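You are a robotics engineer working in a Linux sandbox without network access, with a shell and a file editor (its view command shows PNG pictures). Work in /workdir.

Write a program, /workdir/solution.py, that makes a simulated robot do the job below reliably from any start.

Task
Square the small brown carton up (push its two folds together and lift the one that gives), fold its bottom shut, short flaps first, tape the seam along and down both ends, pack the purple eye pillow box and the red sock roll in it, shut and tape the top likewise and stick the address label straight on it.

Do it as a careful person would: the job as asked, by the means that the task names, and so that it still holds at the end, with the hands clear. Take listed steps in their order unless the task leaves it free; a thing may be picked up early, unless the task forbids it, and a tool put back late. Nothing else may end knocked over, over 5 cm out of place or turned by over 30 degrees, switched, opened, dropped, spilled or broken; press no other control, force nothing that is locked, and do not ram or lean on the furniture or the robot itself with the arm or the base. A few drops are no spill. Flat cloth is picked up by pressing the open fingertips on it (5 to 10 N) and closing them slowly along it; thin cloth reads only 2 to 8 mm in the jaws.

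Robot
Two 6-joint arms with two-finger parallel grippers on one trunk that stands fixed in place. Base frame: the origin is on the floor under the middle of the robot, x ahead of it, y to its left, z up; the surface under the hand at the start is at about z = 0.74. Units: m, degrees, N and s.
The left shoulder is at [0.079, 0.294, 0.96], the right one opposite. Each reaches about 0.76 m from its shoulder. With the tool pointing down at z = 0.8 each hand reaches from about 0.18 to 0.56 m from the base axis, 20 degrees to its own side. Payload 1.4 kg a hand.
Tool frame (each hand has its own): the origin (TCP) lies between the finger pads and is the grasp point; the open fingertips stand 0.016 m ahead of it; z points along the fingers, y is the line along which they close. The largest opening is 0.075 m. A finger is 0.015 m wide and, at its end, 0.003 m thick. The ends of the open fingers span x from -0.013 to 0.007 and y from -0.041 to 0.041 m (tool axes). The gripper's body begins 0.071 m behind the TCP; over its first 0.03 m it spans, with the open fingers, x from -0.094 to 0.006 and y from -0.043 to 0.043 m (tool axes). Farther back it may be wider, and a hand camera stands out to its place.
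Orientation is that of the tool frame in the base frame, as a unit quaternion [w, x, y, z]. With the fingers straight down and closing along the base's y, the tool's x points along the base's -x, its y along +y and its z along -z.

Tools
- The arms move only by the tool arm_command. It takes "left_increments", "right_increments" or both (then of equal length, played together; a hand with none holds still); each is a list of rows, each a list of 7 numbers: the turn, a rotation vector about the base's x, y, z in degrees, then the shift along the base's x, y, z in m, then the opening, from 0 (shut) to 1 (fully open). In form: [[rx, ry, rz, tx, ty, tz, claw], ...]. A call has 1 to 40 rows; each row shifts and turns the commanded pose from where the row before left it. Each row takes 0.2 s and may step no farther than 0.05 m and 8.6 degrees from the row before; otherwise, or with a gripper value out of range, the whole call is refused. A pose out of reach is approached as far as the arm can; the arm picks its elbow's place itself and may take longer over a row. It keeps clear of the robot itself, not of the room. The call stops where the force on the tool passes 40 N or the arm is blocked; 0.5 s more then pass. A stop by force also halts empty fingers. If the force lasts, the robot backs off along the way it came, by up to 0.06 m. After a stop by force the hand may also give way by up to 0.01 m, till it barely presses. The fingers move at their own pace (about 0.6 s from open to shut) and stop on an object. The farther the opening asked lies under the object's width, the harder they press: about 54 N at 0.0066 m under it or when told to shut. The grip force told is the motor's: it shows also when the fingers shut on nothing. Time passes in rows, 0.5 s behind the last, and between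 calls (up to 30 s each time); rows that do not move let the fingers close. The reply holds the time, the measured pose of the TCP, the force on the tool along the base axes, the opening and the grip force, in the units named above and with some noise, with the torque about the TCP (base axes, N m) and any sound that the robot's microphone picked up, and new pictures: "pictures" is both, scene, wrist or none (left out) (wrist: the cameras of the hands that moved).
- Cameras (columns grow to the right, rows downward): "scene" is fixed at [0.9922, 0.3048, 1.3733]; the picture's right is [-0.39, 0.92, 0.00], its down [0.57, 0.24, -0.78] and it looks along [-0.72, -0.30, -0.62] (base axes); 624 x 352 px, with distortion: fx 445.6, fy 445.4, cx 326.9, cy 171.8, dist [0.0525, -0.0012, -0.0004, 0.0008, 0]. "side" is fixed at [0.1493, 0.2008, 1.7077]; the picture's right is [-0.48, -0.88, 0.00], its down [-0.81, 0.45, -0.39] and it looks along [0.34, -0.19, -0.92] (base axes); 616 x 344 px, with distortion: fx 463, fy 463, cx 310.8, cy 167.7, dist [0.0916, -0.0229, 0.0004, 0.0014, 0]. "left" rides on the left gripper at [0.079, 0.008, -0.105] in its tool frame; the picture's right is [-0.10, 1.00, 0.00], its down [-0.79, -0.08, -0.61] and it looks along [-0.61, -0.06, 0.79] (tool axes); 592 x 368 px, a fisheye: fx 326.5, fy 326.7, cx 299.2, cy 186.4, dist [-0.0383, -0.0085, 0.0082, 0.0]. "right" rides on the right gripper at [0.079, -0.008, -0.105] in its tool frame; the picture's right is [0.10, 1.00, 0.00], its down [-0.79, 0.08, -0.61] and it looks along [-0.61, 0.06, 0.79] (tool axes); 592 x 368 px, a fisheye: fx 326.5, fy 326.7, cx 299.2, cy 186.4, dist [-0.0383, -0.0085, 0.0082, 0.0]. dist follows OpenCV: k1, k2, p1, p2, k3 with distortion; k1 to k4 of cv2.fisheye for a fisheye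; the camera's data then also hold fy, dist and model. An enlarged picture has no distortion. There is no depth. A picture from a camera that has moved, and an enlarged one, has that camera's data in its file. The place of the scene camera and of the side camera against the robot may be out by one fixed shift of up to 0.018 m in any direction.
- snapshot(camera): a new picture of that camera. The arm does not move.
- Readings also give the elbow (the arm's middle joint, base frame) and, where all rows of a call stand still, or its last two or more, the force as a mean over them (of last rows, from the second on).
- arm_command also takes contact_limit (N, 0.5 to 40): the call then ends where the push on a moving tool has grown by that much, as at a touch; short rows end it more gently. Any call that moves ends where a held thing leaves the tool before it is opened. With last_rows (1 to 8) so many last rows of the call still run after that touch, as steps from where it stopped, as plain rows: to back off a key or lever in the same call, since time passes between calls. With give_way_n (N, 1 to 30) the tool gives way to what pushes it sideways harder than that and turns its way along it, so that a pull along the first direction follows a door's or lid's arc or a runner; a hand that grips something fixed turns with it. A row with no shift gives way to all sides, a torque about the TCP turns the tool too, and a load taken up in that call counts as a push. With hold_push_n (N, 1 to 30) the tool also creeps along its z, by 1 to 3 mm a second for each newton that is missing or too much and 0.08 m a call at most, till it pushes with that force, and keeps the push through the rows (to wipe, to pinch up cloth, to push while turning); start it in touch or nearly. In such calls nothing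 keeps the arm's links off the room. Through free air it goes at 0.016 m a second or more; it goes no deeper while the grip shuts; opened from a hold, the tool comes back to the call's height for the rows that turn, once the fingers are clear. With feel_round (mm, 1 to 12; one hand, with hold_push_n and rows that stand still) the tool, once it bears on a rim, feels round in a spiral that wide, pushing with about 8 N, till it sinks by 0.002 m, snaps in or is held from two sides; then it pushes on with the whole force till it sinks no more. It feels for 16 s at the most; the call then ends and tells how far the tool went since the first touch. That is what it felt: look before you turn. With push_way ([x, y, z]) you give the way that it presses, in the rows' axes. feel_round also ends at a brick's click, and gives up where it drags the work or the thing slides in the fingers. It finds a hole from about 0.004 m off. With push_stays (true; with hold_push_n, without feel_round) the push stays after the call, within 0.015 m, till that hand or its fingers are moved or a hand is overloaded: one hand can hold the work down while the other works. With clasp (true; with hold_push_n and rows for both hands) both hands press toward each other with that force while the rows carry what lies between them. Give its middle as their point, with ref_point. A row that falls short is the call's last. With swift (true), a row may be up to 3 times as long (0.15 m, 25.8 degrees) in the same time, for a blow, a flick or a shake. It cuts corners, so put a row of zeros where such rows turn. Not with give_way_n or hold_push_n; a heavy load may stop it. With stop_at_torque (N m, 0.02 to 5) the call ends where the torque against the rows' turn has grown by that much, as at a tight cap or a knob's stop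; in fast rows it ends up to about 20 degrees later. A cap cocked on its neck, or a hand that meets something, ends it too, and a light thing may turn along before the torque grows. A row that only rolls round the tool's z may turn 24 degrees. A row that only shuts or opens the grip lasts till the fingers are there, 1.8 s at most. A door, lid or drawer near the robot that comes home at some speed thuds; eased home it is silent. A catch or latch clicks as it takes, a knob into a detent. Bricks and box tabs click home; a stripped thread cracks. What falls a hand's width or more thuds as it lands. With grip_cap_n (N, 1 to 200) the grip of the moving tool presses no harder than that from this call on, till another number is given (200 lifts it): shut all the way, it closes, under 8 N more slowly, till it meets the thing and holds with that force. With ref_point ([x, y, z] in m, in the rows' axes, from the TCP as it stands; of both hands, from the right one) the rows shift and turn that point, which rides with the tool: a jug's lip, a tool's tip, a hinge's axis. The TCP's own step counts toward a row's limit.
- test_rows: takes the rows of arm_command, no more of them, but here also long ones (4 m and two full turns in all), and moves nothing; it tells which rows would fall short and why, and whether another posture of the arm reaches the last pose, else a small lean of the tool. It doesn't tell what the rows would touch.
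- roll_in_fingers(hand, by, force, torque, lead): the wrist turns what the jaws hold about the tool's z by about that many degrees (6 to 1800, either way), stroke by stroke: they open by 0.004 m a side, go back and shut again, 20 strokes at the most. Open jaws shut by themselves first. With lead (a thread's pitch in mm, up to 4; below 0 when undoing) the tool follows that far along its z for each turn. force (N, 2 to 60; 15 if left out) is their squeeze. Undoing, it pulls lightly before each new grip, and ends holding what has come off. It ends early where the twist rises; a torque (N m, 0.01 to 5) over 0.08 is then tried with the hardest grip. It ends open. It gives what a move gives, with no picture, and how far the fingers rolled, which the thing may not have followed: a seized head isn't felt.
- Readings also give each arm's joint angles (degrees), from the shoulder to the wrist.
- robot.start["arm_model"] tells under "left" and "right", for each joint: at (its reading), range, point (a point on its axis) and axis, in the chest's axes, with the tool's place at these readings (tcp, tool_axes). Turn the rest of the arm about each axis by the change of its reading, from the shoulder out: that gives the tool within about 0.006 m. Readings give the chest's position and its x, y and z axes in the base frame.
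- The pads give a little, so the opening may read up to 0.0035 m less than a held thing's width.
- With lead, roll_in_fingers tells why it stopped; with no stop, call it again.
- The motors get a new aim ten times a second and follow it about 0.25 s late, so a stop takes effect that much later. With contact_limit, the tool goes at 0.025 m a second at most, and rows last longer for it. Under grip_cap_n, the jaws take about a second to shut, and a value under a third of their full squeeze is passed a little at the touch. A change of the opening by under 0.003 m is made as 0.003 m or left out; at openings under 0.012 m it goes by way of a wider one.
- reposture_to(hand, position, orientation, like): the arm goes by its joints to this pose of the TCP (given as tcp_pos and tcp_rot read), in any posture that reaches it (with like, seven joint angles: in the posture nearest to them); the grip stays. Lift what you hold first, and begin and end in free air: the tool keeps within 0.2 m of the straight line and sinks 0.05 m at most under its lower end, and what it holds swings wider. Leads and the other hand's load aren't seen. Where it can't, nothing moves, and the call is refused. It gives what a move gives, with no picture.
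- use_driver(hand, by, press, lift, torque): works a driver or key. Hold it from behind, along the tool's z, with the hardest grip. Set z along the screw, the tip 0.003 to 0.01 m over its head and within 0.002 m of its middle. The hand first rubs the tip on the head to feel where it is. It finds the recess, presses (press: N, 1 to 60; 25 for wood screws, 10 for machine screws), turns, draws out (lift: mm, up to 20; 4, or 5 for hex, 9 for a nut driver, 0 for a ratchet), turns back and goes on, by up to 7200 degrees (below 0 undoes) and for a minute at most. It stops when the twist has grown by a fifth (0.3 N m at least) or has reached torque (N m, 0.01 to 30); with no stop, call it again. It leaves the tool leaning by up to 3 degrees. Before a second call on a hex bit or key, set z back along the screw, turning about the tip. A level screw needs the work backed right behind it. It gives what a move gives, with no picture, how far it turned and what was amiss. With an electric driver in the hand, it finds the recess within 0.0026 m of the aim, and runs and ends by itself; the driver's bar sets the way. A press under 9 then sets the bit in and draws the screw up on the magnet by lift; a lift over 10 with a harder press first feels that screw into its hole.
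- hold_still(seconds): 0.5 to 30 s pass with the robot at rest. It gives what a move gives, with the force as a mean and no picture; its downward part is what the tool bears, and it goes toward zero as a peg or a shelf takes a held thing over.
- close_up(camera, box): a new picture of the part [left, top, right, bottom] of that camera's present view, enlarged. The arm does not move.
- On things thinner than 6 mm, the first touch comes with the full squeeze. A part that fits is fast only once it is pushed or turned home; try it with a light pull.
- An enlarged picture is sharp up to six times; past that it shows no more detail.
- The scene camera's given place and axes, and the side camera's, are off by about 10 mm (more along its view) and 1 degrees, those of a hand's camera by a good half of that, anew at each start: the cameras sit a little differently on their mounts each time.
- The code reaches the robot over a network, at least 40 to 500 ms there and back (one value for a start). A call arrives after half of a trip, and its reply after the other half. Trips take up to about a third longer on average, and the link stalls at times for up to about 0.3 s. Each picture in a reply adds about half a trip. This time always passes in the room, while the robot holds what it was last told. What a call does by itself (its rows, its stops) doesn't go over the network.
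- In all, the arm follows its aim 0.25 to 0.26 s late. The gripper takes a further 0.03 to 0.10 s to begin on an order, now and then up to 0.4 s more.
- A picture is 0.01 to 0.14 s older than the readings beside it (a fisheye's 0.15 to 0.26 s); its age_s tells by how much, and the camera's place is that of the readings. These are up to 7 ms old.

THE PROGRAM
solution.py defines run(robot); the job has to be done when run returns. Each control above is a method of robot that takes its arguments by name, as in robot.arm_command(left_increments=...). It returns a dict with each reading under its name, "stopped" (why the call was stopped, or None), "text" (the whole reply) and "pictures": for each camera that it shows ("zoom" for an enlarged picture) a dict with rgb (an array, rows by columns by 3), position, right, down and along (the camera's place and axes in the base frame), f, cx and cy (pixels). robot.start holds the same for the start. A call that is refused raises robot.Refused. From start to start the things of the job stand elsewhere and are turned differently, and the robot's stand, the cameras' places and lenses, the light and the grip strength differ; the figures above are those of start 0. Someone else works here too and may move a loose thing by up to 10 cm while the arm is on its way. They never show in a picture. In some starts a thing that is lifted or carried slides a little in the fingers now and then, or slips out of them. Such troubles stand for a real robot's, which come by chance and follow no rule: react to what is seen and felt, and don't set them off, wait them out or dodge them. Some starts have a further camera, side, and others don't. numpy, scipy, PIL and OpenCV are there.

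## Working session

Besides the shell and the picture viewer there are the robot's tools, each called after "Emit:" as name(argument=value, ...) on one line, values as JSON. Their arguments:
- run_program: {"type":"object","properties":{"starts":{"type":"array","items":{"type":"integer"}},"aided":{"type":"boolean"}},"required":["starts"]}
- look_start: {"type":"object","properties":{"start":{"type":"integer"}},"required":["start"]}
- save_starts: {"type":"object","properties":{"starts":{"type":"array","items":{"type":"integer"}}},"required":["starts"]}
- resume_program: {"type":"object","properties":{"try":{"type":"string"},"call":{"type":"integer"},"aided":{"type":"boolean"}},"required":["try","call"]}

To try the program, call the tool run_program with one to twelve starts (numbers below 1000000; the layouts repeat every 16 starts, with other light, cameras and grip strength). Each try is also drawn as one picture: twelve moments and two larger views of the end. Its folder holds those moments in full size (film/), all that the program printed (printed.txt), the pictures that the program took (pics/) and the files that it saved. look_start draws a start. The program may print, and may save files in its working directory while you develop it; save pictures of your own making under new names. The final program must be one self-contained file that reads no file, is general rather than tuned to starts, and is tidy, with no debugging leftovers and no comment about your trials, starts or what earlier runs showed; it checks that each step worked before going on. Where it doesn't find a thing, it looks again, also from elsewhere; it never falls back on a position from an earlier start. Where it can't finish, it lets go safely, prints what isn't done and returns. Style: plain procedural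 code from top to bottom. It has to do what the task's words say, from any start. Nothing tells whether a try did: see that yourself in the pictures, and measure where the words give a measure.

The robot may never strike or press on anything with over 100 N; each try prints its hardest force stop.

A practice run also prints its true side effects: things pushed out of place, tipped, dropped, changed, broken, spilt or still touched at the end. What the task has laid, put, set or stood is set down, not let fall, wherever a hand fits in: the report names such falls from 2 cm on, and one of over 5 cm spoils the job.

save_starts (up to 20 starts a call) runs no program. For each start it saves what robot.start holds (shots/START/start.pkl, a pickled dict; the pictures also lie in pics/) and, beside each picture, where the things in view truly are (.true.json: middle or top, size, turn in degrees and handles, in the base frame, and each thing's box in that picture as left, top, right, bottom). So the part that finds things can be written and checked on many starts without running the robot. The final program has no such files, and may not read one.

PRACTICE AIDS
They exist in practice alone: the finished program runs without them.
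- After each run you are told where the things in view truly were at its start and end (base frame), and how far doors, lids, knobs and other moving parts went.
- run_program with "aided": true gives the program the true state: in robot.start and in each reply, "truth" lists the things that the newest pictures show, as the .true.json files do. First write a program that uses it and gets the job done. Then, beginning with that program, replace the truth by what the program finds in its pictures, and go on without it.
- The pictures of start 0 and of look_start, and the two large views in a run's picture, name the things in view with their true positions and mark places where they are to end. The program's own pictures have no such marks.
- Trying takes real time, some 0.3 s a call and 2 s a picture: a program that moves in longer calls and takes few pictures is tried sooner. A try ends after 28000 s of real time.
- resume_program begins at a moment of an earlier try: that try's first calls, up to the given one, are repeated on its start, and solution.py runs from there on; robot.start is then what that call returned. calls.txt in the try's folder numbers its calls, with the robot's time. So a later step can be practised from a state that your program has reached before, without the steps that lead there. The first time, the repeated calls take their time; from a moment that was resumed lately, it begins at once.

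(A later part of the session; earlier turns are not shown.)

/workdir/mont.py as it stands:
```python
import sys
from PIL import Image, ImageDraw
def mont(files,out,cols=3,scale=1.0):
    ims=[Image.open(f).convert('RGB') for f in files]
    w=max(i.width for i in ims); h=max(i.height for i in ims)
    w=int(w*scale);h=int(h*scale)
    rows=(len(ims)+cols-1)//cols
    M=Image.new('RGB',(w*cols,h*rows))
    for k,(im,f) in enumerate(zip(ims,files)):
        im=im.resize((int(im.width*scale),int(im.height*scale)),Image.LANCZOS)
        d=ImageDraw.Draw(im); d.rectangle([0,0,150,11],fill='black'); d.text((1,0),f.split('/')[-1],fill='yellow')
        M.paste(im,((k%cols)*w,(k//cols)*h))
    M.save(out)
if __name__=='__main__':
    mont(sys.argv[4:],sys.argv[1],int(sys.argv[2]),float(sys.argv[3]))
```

View /tmp/proof_144.png

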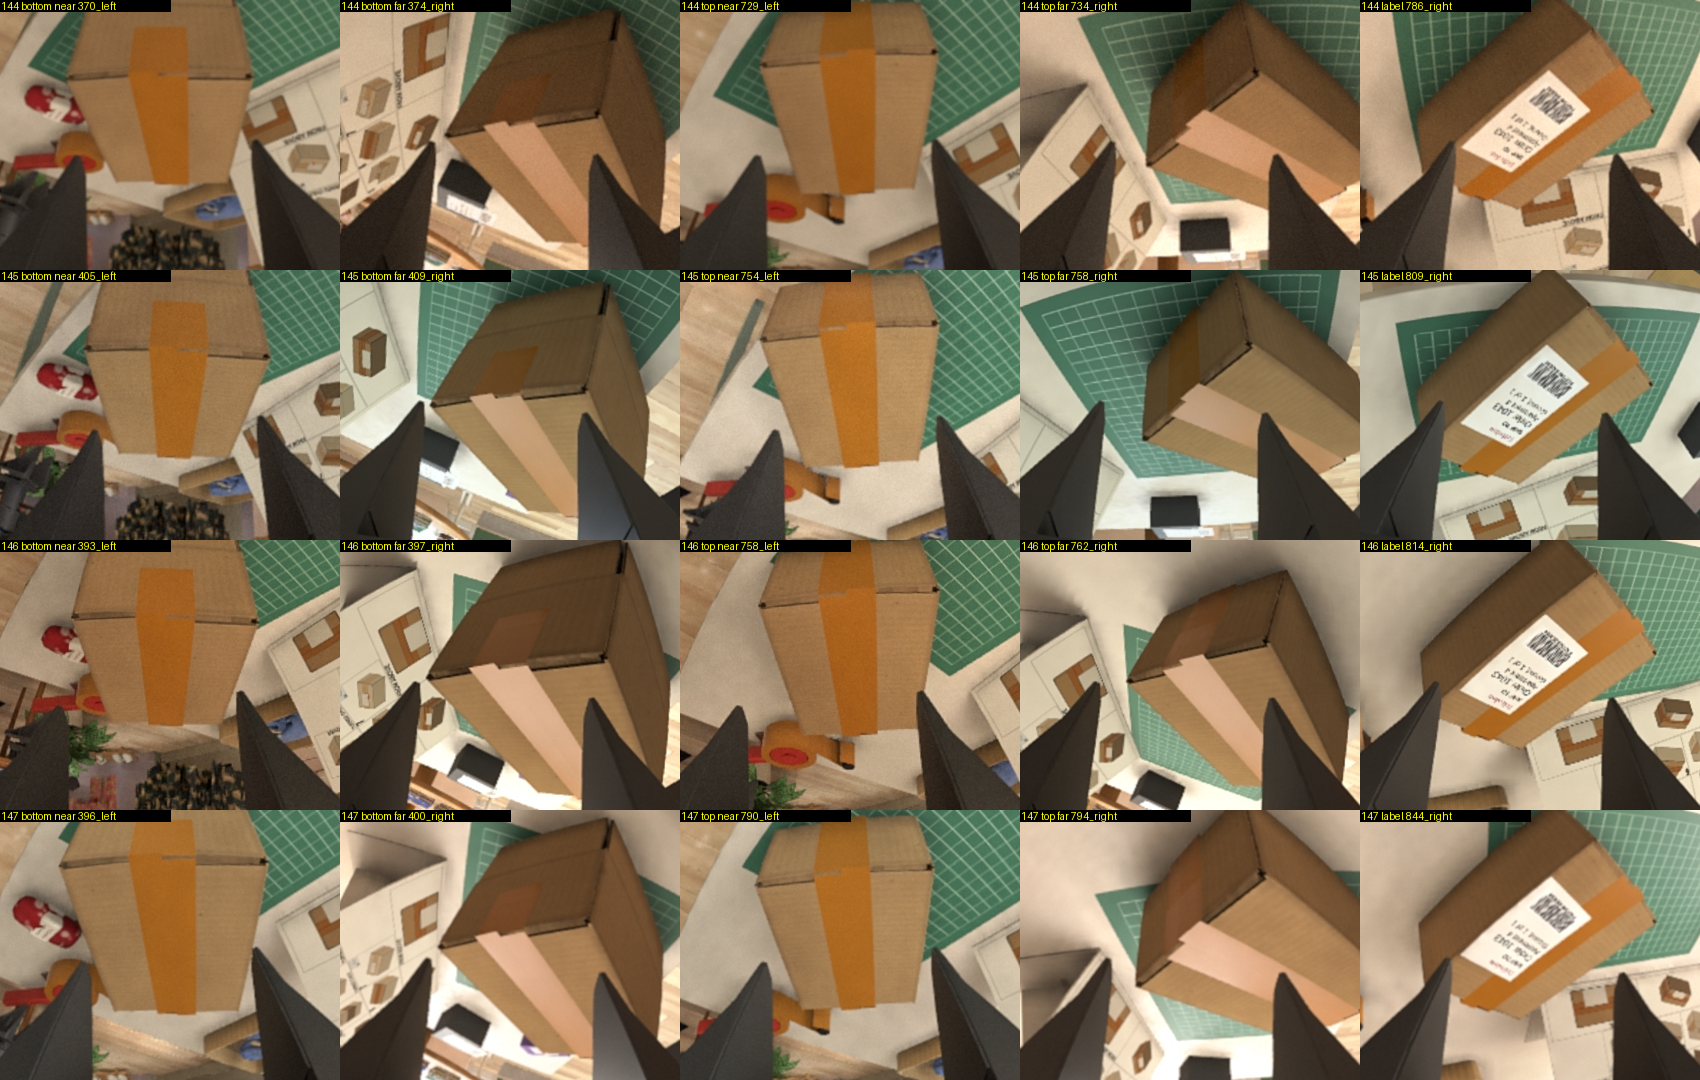

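View /tmp/proof_148.png

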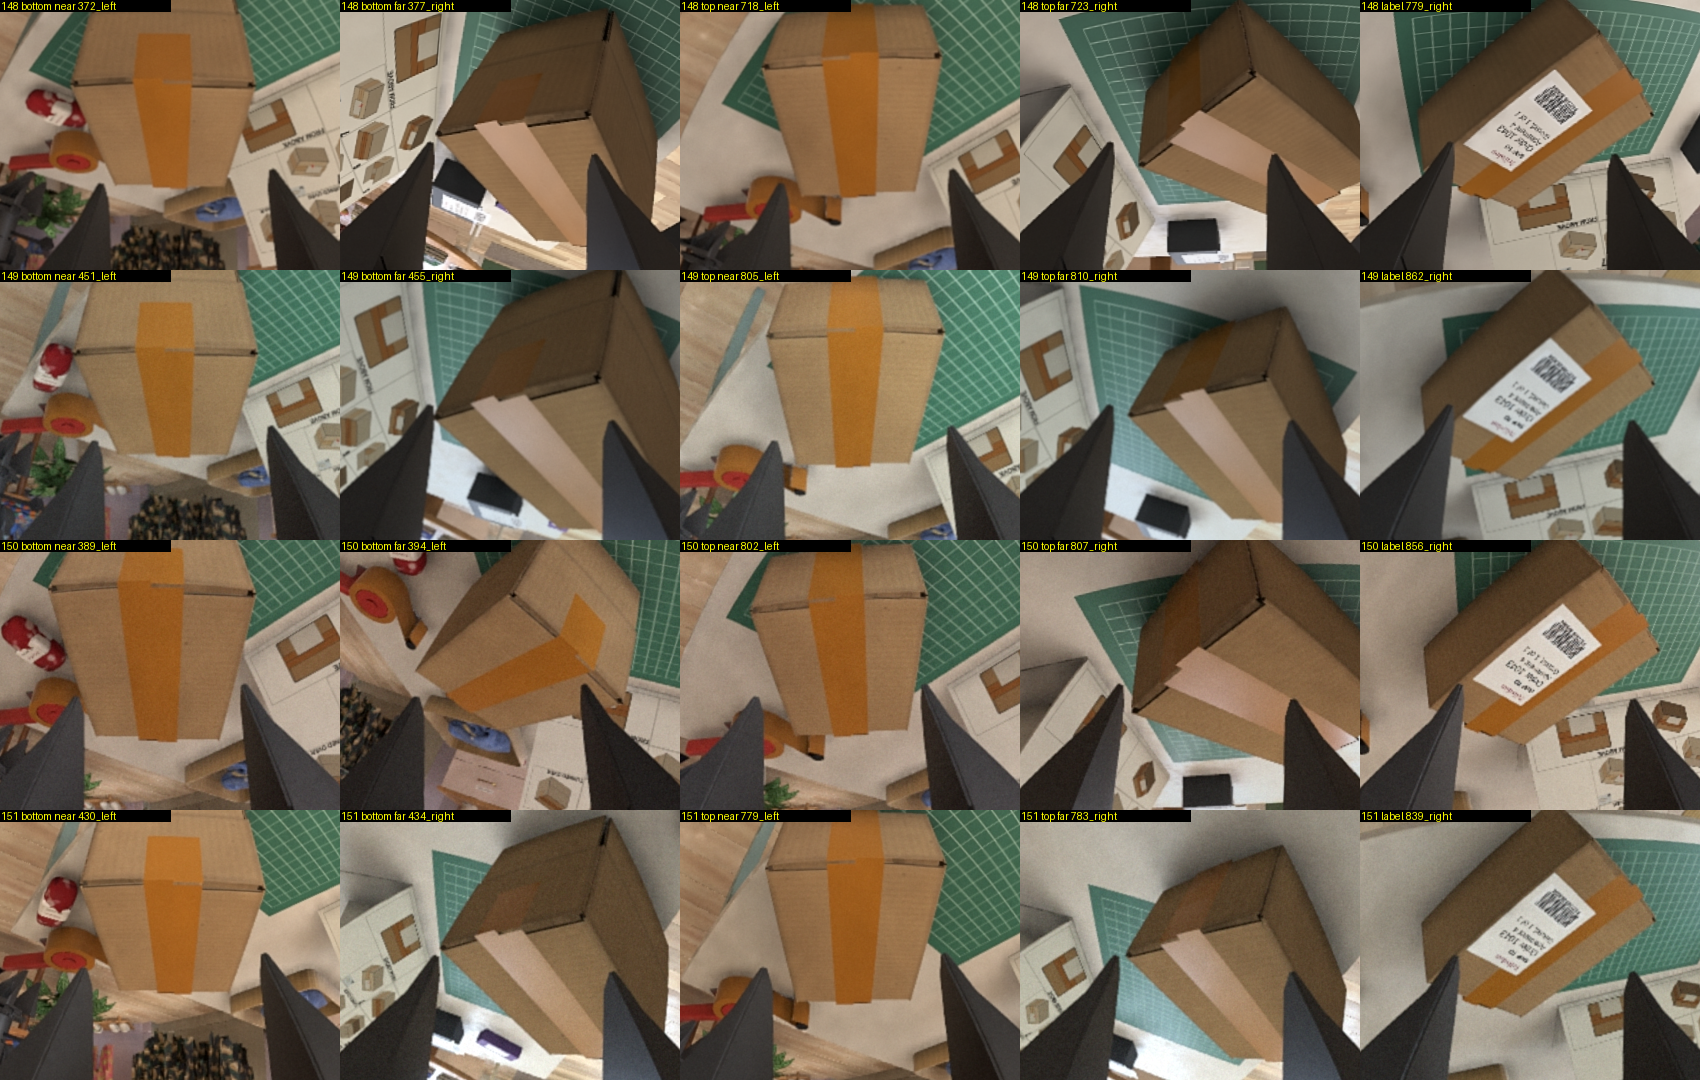

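View /tmp/proof_152.png

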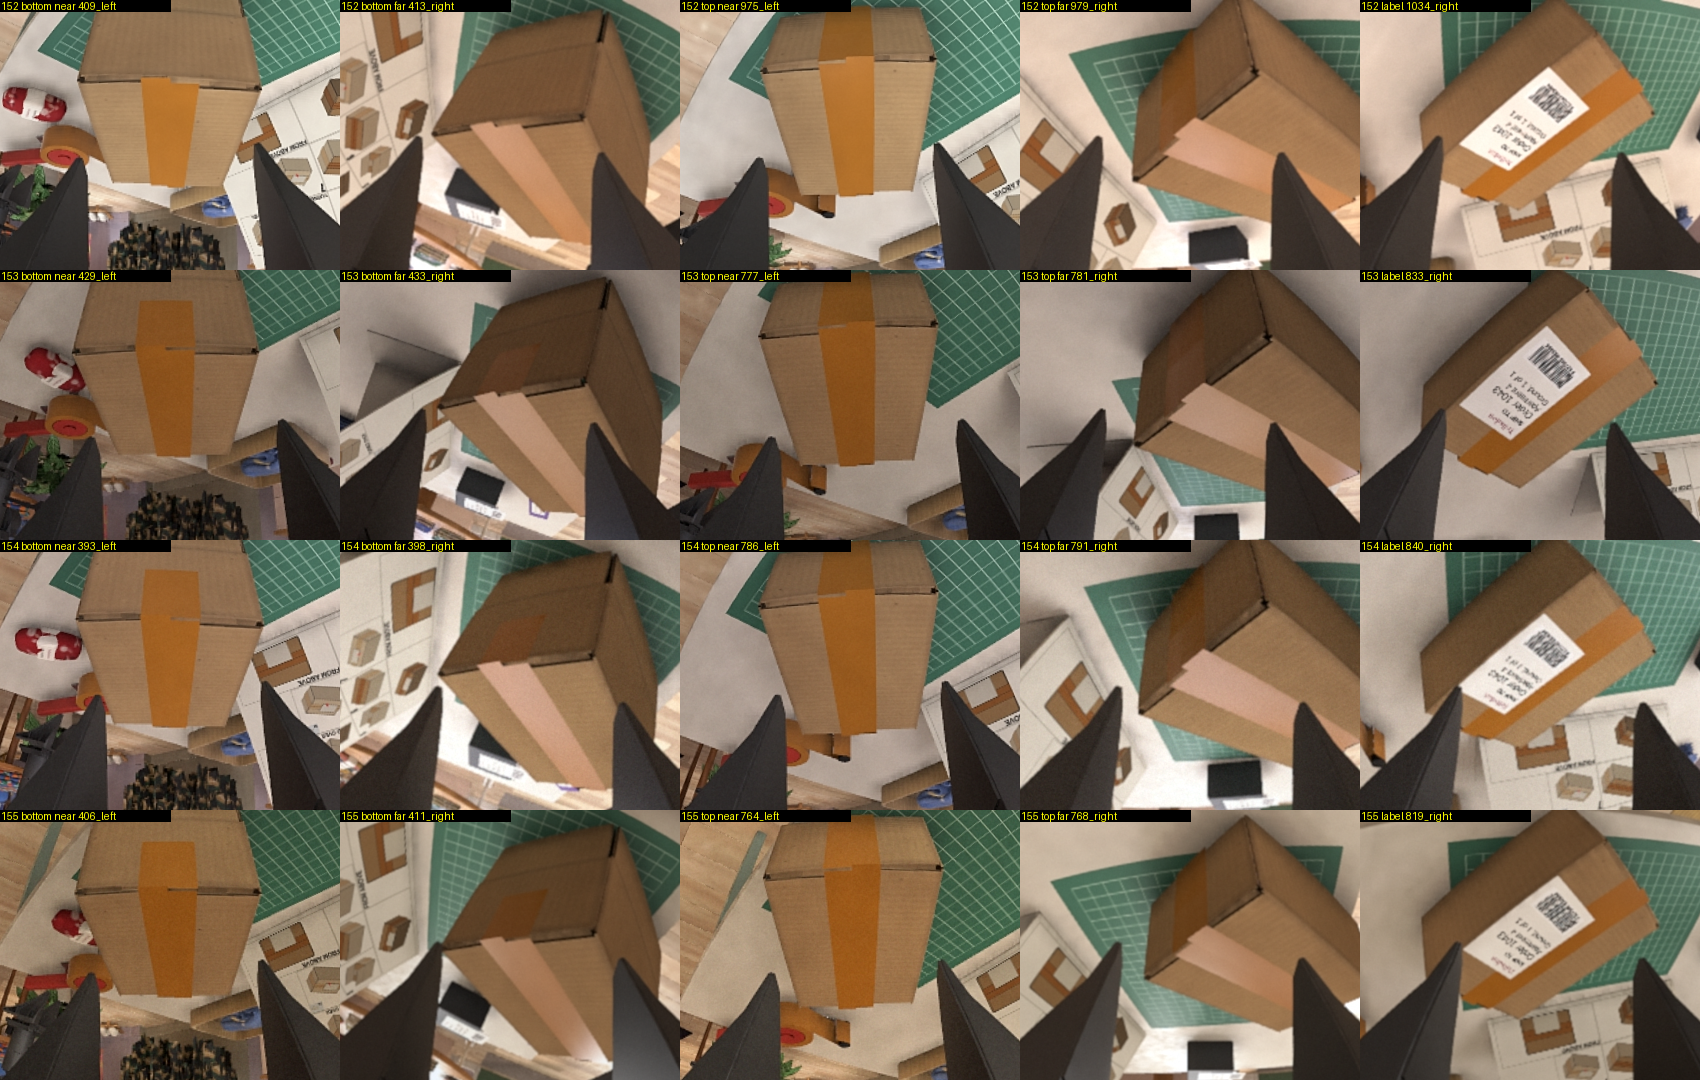

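```bash
cd /workdir; for s in 145 150 152; do ls runs/123_start$s/pics/*.png | sed 's/.*\///; s/.png//' | tr '\n' ' '; echo; echo; done; grep -v "arm_command$\|snapshot$" runs/123_start1*/calls.txt | head -30; cat dev/h_pack.py | sed -n 40,102p
```

```text
000_left 000_right 000_scene 000_side 003_left 004_right 009_left 011_left 014_left 016_left 019_left 022_left 025_left 030_right 032_right 035_right 037_right 040_right 043_right 045_right 048_left 050_left 053_right 055_right 058_right 061_right 064_right 067_right 080_right 082_right 084_right 088_right 098_left 101_left 103_left 105_left 116_left 118_right 140_left 142_right 170_left 172_right 174_right 199_left 201_right 203_right 216_left 218_right 220_right 223_left 225_right 228_right 260_left 262_right 264_right 304_left 306_right 308_right 311_left 313_right 315_right 330_right 332_right 334_right 336_right 341_right 405_left 407_right 409_right 431_left 433_right 451_left 454_right 464_left 466_right 468_left 470_right 474_left 476_left 478_left 480_left 484_left 498_left 500_left 502_right 505_right 507_right 509_right 512_right 516_right 530_left 532_left 534_right 536_right 566_left 568_right 570_right 627_left 629_right 631_right 634_left 636_right 638_right 660_left 662_right 676_right 680_right 682_right 685_right 690_right 754_left 756_right 758_right 760_left 762_right 765_left 768_left 770_left 775_left 807_left 809_right 812_right 814_right 816_right 818_right 821_right 830_right 

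000_left 000_right 000_scene 000_side 003_left 004_right 008_left 012_left 014_left 016_left 019_left 022_left 024_left 029_right 031_right 034_right 036_right 040_right 043_right 045_right 048_left 050_left 053_right 055_right 058_right 060_right 062_right 065_right 076_right 079_right 081_right 085_right 096_left 099_right 119_left 122_right 148_left 151_right 153_right 178_left 180_right 182_right 195_left 197_right 199_right 202_left 205_right 207_right 210_left 212_right 214_right 243_left 246_right 248_right 284_left 286_right 288_right 291_left 293_right 295_right 312_right 314_right 317_right 320_right 324_right 389_left 392_right 394_left 396_right 398_right 420_left 422_right 441_left 443_right 456_left 458_right 460_left 462_right 473_left 475_right 477_left 479_right 481_left 483_right 504_left 506_right 509_left 511_left 514_left 516_left 521_left 535_left 537_left 539_right 543_right 547_right 549_right 551_right 555_right 568_left 570_left 572_right 575_right 602_left 604_right 607_right 610_left 612_right 614_right 670_left 672_right 674_right 677_left 679_right 681_right 704_left 706_right 721_right 726_right 729_right 734_right 738_right 802_left 804_right 807_right 809_left 811_right 814_left 816_left 818_left 822_left 854_left 856_right 858_left 860_right 862_right 864_right 869_right 871_right 874_right 885_right 

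000_left 000_right 000_scene 000_side 003_left 004_right 008_left 011_left 013_left 016_left 019_left 021_left 023_left 028_right 030_right 033_right 035_right 038_right 040_right 043_right 046_left 048_left 051_right 053_right 056_right 058_right 060_right 063_right 075_right 077_right 079_right 082_right 091_left 094_left 096_left 098_left 1032_left 1034_right 1036_left 1038_right 1040_right 1042_right 1044_right 1046_right 1049_right 1059_right 111_left 114_right 116_left 118_right 137_left 140_right 142_left 144_right 172_left 174_right 176_right 199_left 201_right 203_right 216_left 218_right 220_right 224_left 226_right 228_right 260_left 262_right 264_right 303_left 305_right 307_right 310_left 312_right 314_right 329_right 334_right 336_right 339_right 344_right 409_left 411_right 413_right 418_left 420_right 422_right 425_left 427_right 429_right 447_left 449_right 463_right 466_right 468_right 470_right 476_right 495_left 497_right 499_right 502_left 504_right 506_right 521_right 524_right 526_right 529_right 533_right 600_left 603_right 605_right 626_left 628_right 645_left 647_right 666_left 668_right 678_left 680_right 683_left 685_right 688_left 692_left 694_left 696_left 700_left 713_left 715_left 717_right 721_right 724_right 726_right 731_right 735_right 748_left 750_left 752_right 754_right 784_left 786_right 788_right 791_left 793_right 795_right 849_left 851_right 853_right 856_left 859_right 861_right 884_left 886_right 899_right 903_right 905_right 908_right 912_right 975_left 977_right 979_right 981_left 983_right 986_left 989_left 991_left 997_left 

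runs/123_start148/calls.txt:737 1328.3 s reposture_to
runs/123_start148/calls.txt:742 1336.6 s reposture_to
runs/123_start150/calls.txt:409 653.5 s reposture_to
runs/123_start153/calls.txt:83 143.9 s reposture_to
runs/123_start153/calls.txt:88 149.1 s reposture_to
runs/123_start154/calls.txt:629 1033.7 s reposture_to
runs/123_start154/calls.txt:634 1041.7 s reposture_to
        rating, way = min(rating, fit), way + [T]
    return rating, [F @ T @ K for T in way]


def plan_pack(name, held=None):
    """The rating of the best grip for packing a thing, or of the one it is held with; that grip; and the way out."""
    hand, A, F, size = HANDS[name], S["items"][name], seam(), SIZES[name]
    shell, options = skin(gripper_parts(size[1] + 0.01)), []
    grips = [bar_grip(end, tilt, offset) for end in (1, -1) for tilt in range(-30, 31, 5) for offset in np.arange(-0.04, 0.041, 0.008)]
    for K in grips if held is None else [held]:
        lifting = [A @ K, shifted(A @ K, 0.05 * EZ)]
        taking = min(joints(hand, T)[1] for T in lifting) if held is None else 90
        if taking < 4 or held is None and ease(hand, lifting, ("table", "arm", name)) < 0:
            continue
        for yaw, lean in itertools.product((0, 180), (10, 15)):
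            rise = size[2] / 2 + size[1] / 2 * math.sin(math.radians(lean)) - HEIGHT + BOARD
            B = pose(turn(EX, SIGN[hand] * lean) @ turn(EZ, yaw), (-0.034, SIGN[hand] * 0.032, rise))
            rating = min(room_inside(apply(B @ K, shell)) / 0.012, (min(taking, joints(hand, F @ B @ K)[1]) - 4) / 10)
            options.append((rating - abs(apply(K, (0, 0, 0.016))[0]) * 4 - lean / 100, K, B))
    best = (-1, None, None)
    for rating, K, B in sorted(options, key=lambda o: -o[0])[:6]:
        fit, way = way_out(name, K, B)
        best = max(best, (min(rating, fit), K, way), key=lambda b: b[0])
    return best


def lies_inside(name):
    """Whether a look from above shows the thing's colour within the carton's rim."""
    travel("right", rest_pose("right"))
    view = watch("left", middle(), 0.33, 75)
    rim = hull_mask(view["pic"], view["C"], [apply(seam(), block((-0.1, 0.1), (-0.07, 0.07), (0,)))])
    count = np.count_nonzero(rim & (colours(view)[SHAPES[name][0][0]] > 0.5))
    print("  inside", name, count); dump_views("p" + name, [view]); S["views"] = [view]  # dev
    return count > 300


def pack(name):
    """Lays a thing lengthwise in the carton, to its hand's side and towards the far end."""
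    hand = HANDS[name]
    if name in S["things"]:
        see_carton()
        bring(*S["places"]["packing"], near=0.03, straight=6)
        travel(OTHER[hand], rest_pose(OTHER[hand]))
        if plan_pack(name)[0] < 0.05:
            carry(name, free_spot(name, room_needed() + S["things"][name]))
        _, K, way = take(name, lambda: plan_pack(name))
        travel(hand, way[-1], exact=True)
        now = check_grip(name, 0.03)
        if gap(K, now)[0] > 0.004:
            rating, _, way = plan_pack(name, now)
            if rating < -0.3:
                raise Trouble(f"the {name} has slid too far in the fingers")
            travel(hand, way[-1], exact=True)
        for T in way[-2::-1]:
            mend([hand], 0.7)
            move({hand: T}, step=0.01)
            trace_pack(hand, T)  # dev
        unload(hand)
        move({}, {hand: (S["reply"][hand + "_grip_width"] + 0.008) / 0.075}, wait=3, grip_cap_n=200)
        move({hand: way[1:]}, step=0.012)
    if not lies_inside(name):
        search([name])
        raise Trouble(f"the {name} is not in the carton")
```

```bash
cd /workdir; P=runs/123_start; python3 mont.py /tmp/m.png 3 0.9 ${P}152/pics/600_left.png ${P}152/pics/603_right.png ${P}152/pics/605_right.png ${P}152/pics/344_right.png ${P}152/pics/476_right.png ${P}152/pics/533_right.png ${P}150/pics/398_right.png ${P}145/pics/530_left.png ${P}152/pics/748_left.png; sed -n '440,500p' ${P}152/calls.txt | tr '\n' ';' | sed 's/arm_command/a/g'
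```

```text
440 680.8 s a;441 681.6 s a;442 683.1 s a;443 684.5 s a;444 688.6 s a;445 692.8 s a;446 696.0 s a;447 696.1 s snapshot;448 698.2 s a;449 698.2 s snapshot;450 699.8 s a;451 699.9 s snapshot;452 701.1 s a;453 704.2 s a;454 704.2 s snapshot;455 706.0 s a;456 706.0 s snapshot;457 707.6 s a;458 707.7 s snapshot;459 708.9 s a;460 712.2 s a;461 714.1 s a;462 714.9 s a;463 716.4 s a;464 717.4 s a;465 718.3 s a;466 719.3 s a;467 720.5 s a;468 721.8 s a;469 722.5 s a;470 723.3 s a;471 724.9 s a;472 725.0 s snapshot;473 728.9 s a;474 729.6 s a;475 729.7 s snapshot;476 731.5 s a;477 731.6 s snapshot;478 732.4 s a;479 734.8 s a;480 734.8 s snapshot;481 736.4 s a;482 742.1 s a;483 742.9 s a;484 742.9 s snapshot;485 743.7 s a;486 744.7 s a;487 746.2 s a;488 747.4 s a;489 748.4 s a;490 749.1 s a;491 750.0 s a;492 751.0 s a;493 751.9 s a;494 753.3 s a;495 754.9 s a;496 757.0 s a;497 757.8 s a;498 758.5 s a;499 759.3 s a;500 760.4 s a;
```

View /tmp/m.png

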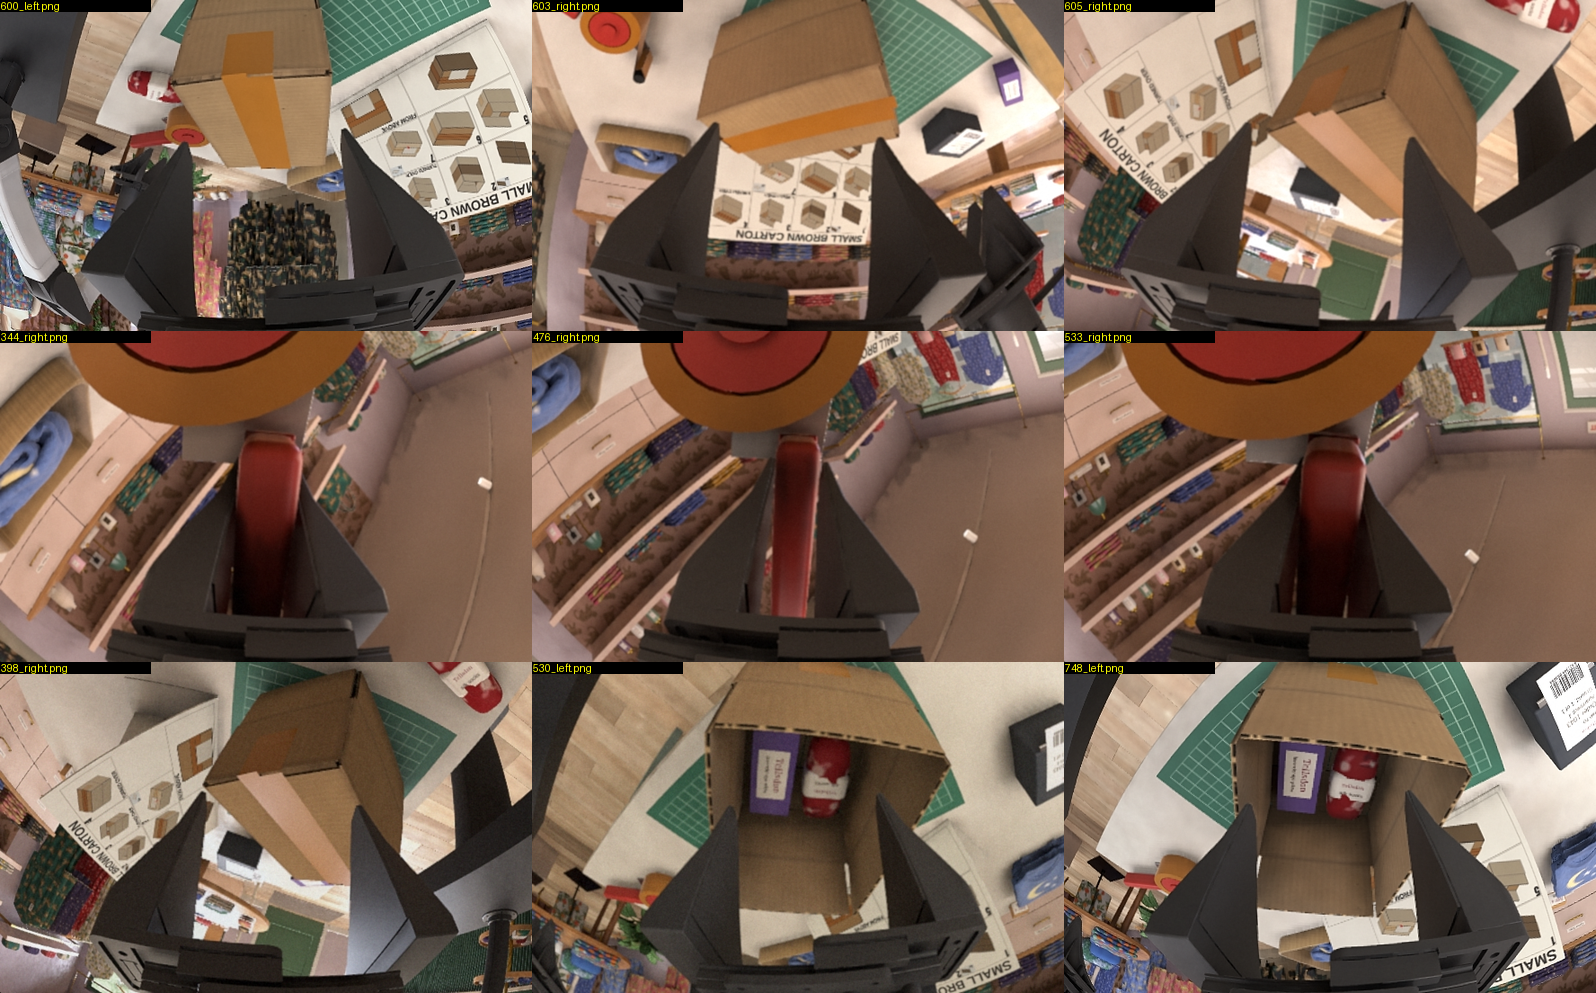

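```bash
cd /workdir
echo; grep -n '"why"\|# dev\|dump_\|trace_\|open(\|pickle\|import ' solution.py; echo; grep -n "#" solution.py | grep -v "# -----" | cut -c1-190; sed -n 1,30p solution.py
```

```text
1:import itertools
2:import math
3:import re
4:import numpy as np
5:import cv2
6:from scipy.optimize import least_squares
7:from scipy.spatial.transform import Rotation

106:# Poses are true ones in the base frame; S["errors"] turns them into what each arm reads.
955:# Each thing's frame has x along its length and z up. The gun's x runs from the handle to the roller,
956:# the label's from its free end to its far end.
2007:# The label's frame has x from its free end to its far end and z up.
import itertools
import math
import re
import numpy as np
import cv2
from scipy.optimize import least_squares
from scipy.spatial.transform import Rotation

TABLE = 0.74
CELL = 0.004
SIGN = {"left": 1.0, "right": -1.0}
LOW = np.array([-148.0, -88.0, 2.0, -88.0, 2.0, -118.0])
HIGH = np.array([173.0, 118.0, 175.0, 88.0, 178.0, 118.0])
EX, EY, EZ = np.eye(3)


def vec(*a):
    return np.array(a, float)


def unit(v):
    v = np.asarray(v, float)
    return v / np.linalg.norm(v)


def turn(axis, degrees):
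    return cv2.Rodrigues(unit(axis) * math.radians(degrees))[0]


def rot(v):
```

Emit:
run_program(starts=[156,157,158,159,160,161,162,163,172,173,174,175], aided=false)

```text
start 156: the program ran to its end; ended at 1264 s after 810 calls; force stops 0; side effects: none; picture: runs/124_start156/film.png
truly, at the start (base frame, m): small brown carton middle [0.474, 0.125, 0.742], turned -69.0 degrees; purple eye pillow box middle [0.522, 0.315, 0.758], turned 91.0 degrees; small brown carton inside top [0.432, 0.109, 0.818], turned -69.0 degrees; red sock roll middle [0.377, -0.159, 0.76], turned 64.0 degrees; address label middle [0.598, 0.485, 0.815], turned -102.0 degrees; small brown carton back bottom flap middle [0.444, -0.047, 0.751], turned to 0.0 degrees (shut 90.0, open 0.0); small brown carton front bottom flap middle [0.391, 0.094, 0.742], turned to 0.0 degrees (shut 90.0, open 0.0); small brown carton left bottom flap middle [0.382, 0.128, 0.748], turned to 0.0 degrees (shut 90.0, open 0.0); small brown carton back wall middle [0.527, -0.015, 0.751], turned to 178.0 degrees (shut 90.0, open 0.0); small brown carton left wall middle [0.462, 0.158, 0.748], turned to 2.0 degrees (shut 90.0, open 0.0); small brown carton back top flap middle [0.61, 0.016, 0.751], turned to 0.0 degrees (shut 90.0, open 0.0); small brown carton front top flap middle [0.557, 0.156, 0.742], turned to 0.0 degrees (shut 90.0, open 0.0); small brown carton left top flap middle [0.541, 0.188, 0.748], turned to 0.0 degrees (shut 90.0, open 0.0); red tape gun middle [0.503, -0.293, 0.769], turned 1.0 degrees; label feeder middle [0.623, 0.48, 0.777], turned -102.0 degrees
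truly, at the end (base frame, m): small brown carton middle [0.475, 0.067, 0.792], turned -48.0 degrees; purple eye pillow box middle [0.413, -0.03, 0.765], turned 43.0 degrees; small brown carton inside top [0.418, 0.016, 0.748], turned -48.0 degrees; red sock roll middle [0.463, 0.013, 0.767], turned 41.0 degrees; address label middle [0.393, -0.014, 0.845], turned -138.0 degrees; red tape gun middle [0.503, -0.293, 0.769], turned 0.0 degrees; small brown carton left wall middle [0.346, 0.097, 0.792], turned to 87.7 degrees (shut 90.0, open 0.0); small brown carton left top flap middle [0.372, 0.07, 0.839], turned to 89.9 degrees (shut 90.0, open 0.0); small brown carton back wall middle [0.364, -0.039, 0.792], turned to 92.3 degrees (shut 90.0, open 0.0); small brown carton back top flap middle [0.393, -0.014, 0.843], turned to 90.2 degrees (shut 90.0, open 0.0); small brown carton left bottom flap middle [0.372, 0.07, 0.745], turned to 89.7 degrees (shut 90.0, open 0.0); small brown carton right top flap middle [0.468, -0.042, 0.839], turned to 89.9 degrees (shut 90.0, open 0.0); small brown carton front top flap middle [0.447, 0.042, 0.843], turned to 90.2 degrees (shut 90.0, open 0.0); label feeder middle [0.623, 0.48, 0.777], turned -102.0 degrees; small brown carton right wall middle [0.494, -0.07, 0.792], turned to 87.7 degrees (shut 90.0, open 0.0)
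truly, parts that move: small brown carton back bottom flap turns from 90 (shut) to 0 (open) degrees: 0 at the start, -1.8 to 90.3 on the way, 90 at the end; small brown carton front bottom flap turns from 90 (shut) to 0 (open) degrees: 0 at the start, 0 to 90.3 on the way, 90 at the end; small brown carton left bottom flap turns from 90 (shut) to 0 (open) degrees: 0 at the start, 0 to 156.1 on the way, 89.7 at the end; small brown carton back wall turns from 90 (shut) to 0 (open) degrees: 178 at the start, 45 to 178 on the way, 92.3 at the end; small brown carton left wall turns from 90 (shut) to 0 (open) degrees: 2 at the start, 2 to 135 on the way, 87.7 at the end; small brown carton back top flap turns from 90 (shut) to 0 (open) degrees: 0 at the start, -1.5 to 90.3 on the way, 90.2 at the end; small brown carton front top flap turns from 90 (shut) to 0 (open) degrees: 0 at the start, -1.2 to 90.3 on the way, 90.2 at the end; small brown carton left top flap turns from 90 (shut) to 0 (open) degrees: 0 at the start, 0 to 147.7 on the way, 89.9 at the end

start 157: the program ran to its end; ended at 1322 s after 769 calls; force stops 0; side effects: none; picture: runs/124_start157/film.png
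truly, at the start (base frame, m): small brown carton middle [0.394, 0.036, 0.742], turned -70.0 degrees; purple eye pillow box middle [0.306, 0.255, 0.758], turned 169.0 degrees; small brown carton inside top [0.352, 0.02, 0.818], turned -70.0 degrees; red sock roll middle [0.455, -0.31, 0.76], turned -52.0 degrees; address label middle [0.481, 0.314, 0.815], turned -119.0 degrees; small brown carton back bottom flap middle [0.363, -0.136, 0.751], turned to 0.0 degrees (shut 90.0, open 0.0); small brown carton front bottom flap middle [0.311, 0.005, 0.742], turned to 0.0 degrees (shut 90.0, open 0.0); small brown carton back wall middle [0.446, -0.105, 0.751], turned to 178.0 degrees (shut 90.0, open 0.0); small brown carton left bottom flap middle [0.302, 0.039, 0.748], turned to 0.0 degrees (shut 90.0, open 0.0); small brown carton left wall middle [0.382, 0.069, 0.748], turned to 2.0 degrees (shut 90.0, open 0.0); small brown carton back top flap middle [0.529, -0.074, 0.751], turned to 0.0 degrees (shut 90.0, open 0.0); small brown carton front top flap middle [0.477, 0.067, 0.742], turned to 0.0 degrees (shut 90.0, open 0.0); small brown carton left top flap middle [0.462, 0.098, 0.748], turned to 0.0 degrees (shut 90.0, open 0.0); label feeder middle [0.504, 0.301, 0.777], turned -119.0 degrees
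truly, at the end (base frame, m): small brown carton middle [0.468, -0.088, 0.792], turned -50.0 degrees; purple eye pillow box middle [0.401, -0.185, 0.765], turned -137.0 degrees; red sock roll middle [0.458, -0.15, 0.767], turned -136.0 degrees; address label middle [0.386, -0.165, 0.845], turned -140.0 degrees; small brown carton back wall middle [0.354, -0.19, 0.792], turned to 92.5 degrees (shut 90.0, open 0.0); small brown carton back top flap middle [0.383, -0.166, 0.843], turned to 90.2 degrees (shut 90.0, open 0.0); small brown carton right top flap middle [0.457, -0.197, 0.839], turned to 89.9 degrees (shut 90.0, open 0.0); label feeder middle [0.504, 0.301, 0.777], turned -119.0 degrees; small brown carton right wall middle [0.482, -0.225, 0.792], turned to 87.5 degrees (shut 90.0, open 0.0); small brown carton back bottom flap middle [0.383, -0.166, 0.742], turned to 90.0 degrees (shut 90.0, open 0.0); small brown carton left top flap middle [0.365, -0.081, 0.839], turned to 89.9 degrees (shut 90.0, open 0.0); small brown carton front top flap middle [0.439, -0.112, 0.843], turned to 90.2 degrees (shut 90.0, open 0.0); red tape gun middle [0.546, -0.456, 0.769], turned 5.0 degrees; small brown carton left wall middle [0.34, -0.053, 0.792], turned to 87.5 degrees (shut 90.0, open 0.0); small brown carton left bottom flap middle [0.365, -0.081, 0.745], turned to 89.7 degrees (shut 90.0, open 0.0); small brown carton front bottom flap middle [0.439, -0.112, 0.742], turned to 90.0 degrees (shut 90.0, open 0.0)
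truly, parts that move: small brown carton back bottom flap turns from 90 (shut) to 0 (open) degrees: 0 at the start, -0.1 to 90.4 on the way, 90 at the end; small brown carton front bottom flap turns from 90 (shut) to 0 (open) degrees: 0 at the start, -0.5 to 90.4 on the way, 90 at the end; small brown carton back wall turns from 90 (shut) to 0 (open) degrees: 178 at the start, 45 to 178 on the way, 92.5 at the end; small brown carton left bottom flap turns from 90 (shut) to 0 (open) degrees: 0 at the start, 0 to 156.2 on the way, 89.7 at the end; small brown carton left wall turns from 90 (shut) to 0 (open) degrees: 2 at the start, 2 to 135 on the way, 87.5 at the end; small brown carton back top flap turns from 90 (shut) to 0 (open) degrees: 0 at the start, -2 to 90.3 on the way, 90.2 at the end; small brown carton front top flap turns from 90 (shut) to 0 (open) degrees: 0 at the start, -1.5 to 90.3 on the way, 90.2 at the end; small brown carton left top flap turns from 90 (shut) to 0 (open) degrees: 0 at the start, 0 to 151.3 on the way, 89.9 at the end

start 158: the program ran to its end; ended at 1186 s after 803 calls; force stops 0; side effects: none; picture: runs/124_start158/film.png
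truly, at the start (base frame, m): small brown carton middle [0.402, 0.162, 0.742], turned -96.0 degrees; purple eye pillow box middle [0.423, 0.459, 0.758], turned 153.0 degrees; small brown carton inside top [0.357, 0.167, 0.818], turned -96.0 degrees; red sock roll middle [0.412, -0.161, 0.76], turned 87.0 degrees; address label middle [0.56, 0.48, 0.815], turned -79.0 degrees; small brown carton back bottom flap middle [0.297, 0.022, 0.751], turned to 0.0 degrees (shut 90.0, open 0.0); small brown carton back wall middle [0.386, 0.013, 0.751], turned to 178.0 degrees (shut 90.0, open 0.0); small brown carton front bottom flap middle [0.313, 0.172, 0.742], turned to 0.0 degrees (shut 90.0, open 0.0); small brown carton back top flap middle [0.474, 0.004, 0.751], turned to 0.0 degrees (shut 90.0, open 0.0); small brown carton left bottom flap middle [0.321, 0.206, 0.748], turned to 0.0 degrees (shut 90.0, open 0.0); small brown carton left wall middle [0.405, 0.197, 0.748], turned to 2.0 degrees (shut 90.0, open 0.0); small brown carton front top flap middle [0.49, 0.153, 0.742], turned to 0.0 degrees (shut 90.0, open 0.0); small brown carton left top flap middle [0.49, 0.188, 0.748], turned to 0.0 degrees (shut 90.0, open 0.0)
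truly, at the end (base frame, m): small brown carton middle [0.478, -0.089, 0.792], turned -51.0 degrees; purple eye pillow box middle [0.413, -0.182, 0.765], turned 41.0 degrees; red sock roll middle [0.467, -0.141, 0.767], turned 40.0 degrees; address label middle [0.383, -0.162, 0.846], turned -141.0 degrees; small brown carton back wall middle [0.362, -0.191, 0.792], turned to 92.6 degrees (shut 90.0, open 0.0); small brown carton back top flap middle [0.392, -0.167, 0.843], turned to 90.3 degrees (shut 90.0, open 0.0); small brown carton right top flap middle [0.465, -0.198, 0.839], turned to 90.0 degrees (shut 90.0, open 0.0); small brown carton right wall middle [0.49, -0.227, 0.792], turned to 87.4 degrees (shut 90.0, open 0.0); small brown carton back bottom flap middle [0.392, -0.167, 0.742], turned to 90.0 degrees (shut 90.0, open 0.0); small brown carton left top flap middle [0.375, -0.082, 0.839], turned to 90.0 degrees (shut 90.0, open 0.0); small brown carton front top flap middle [0.448, -0.113, 0.843], turned to 90.2 degrees (shut 90.0, open 0.0); red tape gun middle [0.539, -0.31, 0.769], turned 17.0 degrees; label feeder middle [0.586, 0.485, 0.777], turned -79.0 degrees; small brown carton left wall middle [0.349, -0.053, 0.792], turned to 87.4 degrees (shut 90.0, open 0.0); small brown carton left bottom flap middle [0.375, -0.082, 0.745], turned to 89.7 degrees (shut 90.0, open 0.0); small brown carton front bottom flap middle [0.448, -0.113, 0.742], turned to 90.0 degrees (shut 90.0, open 0.0)
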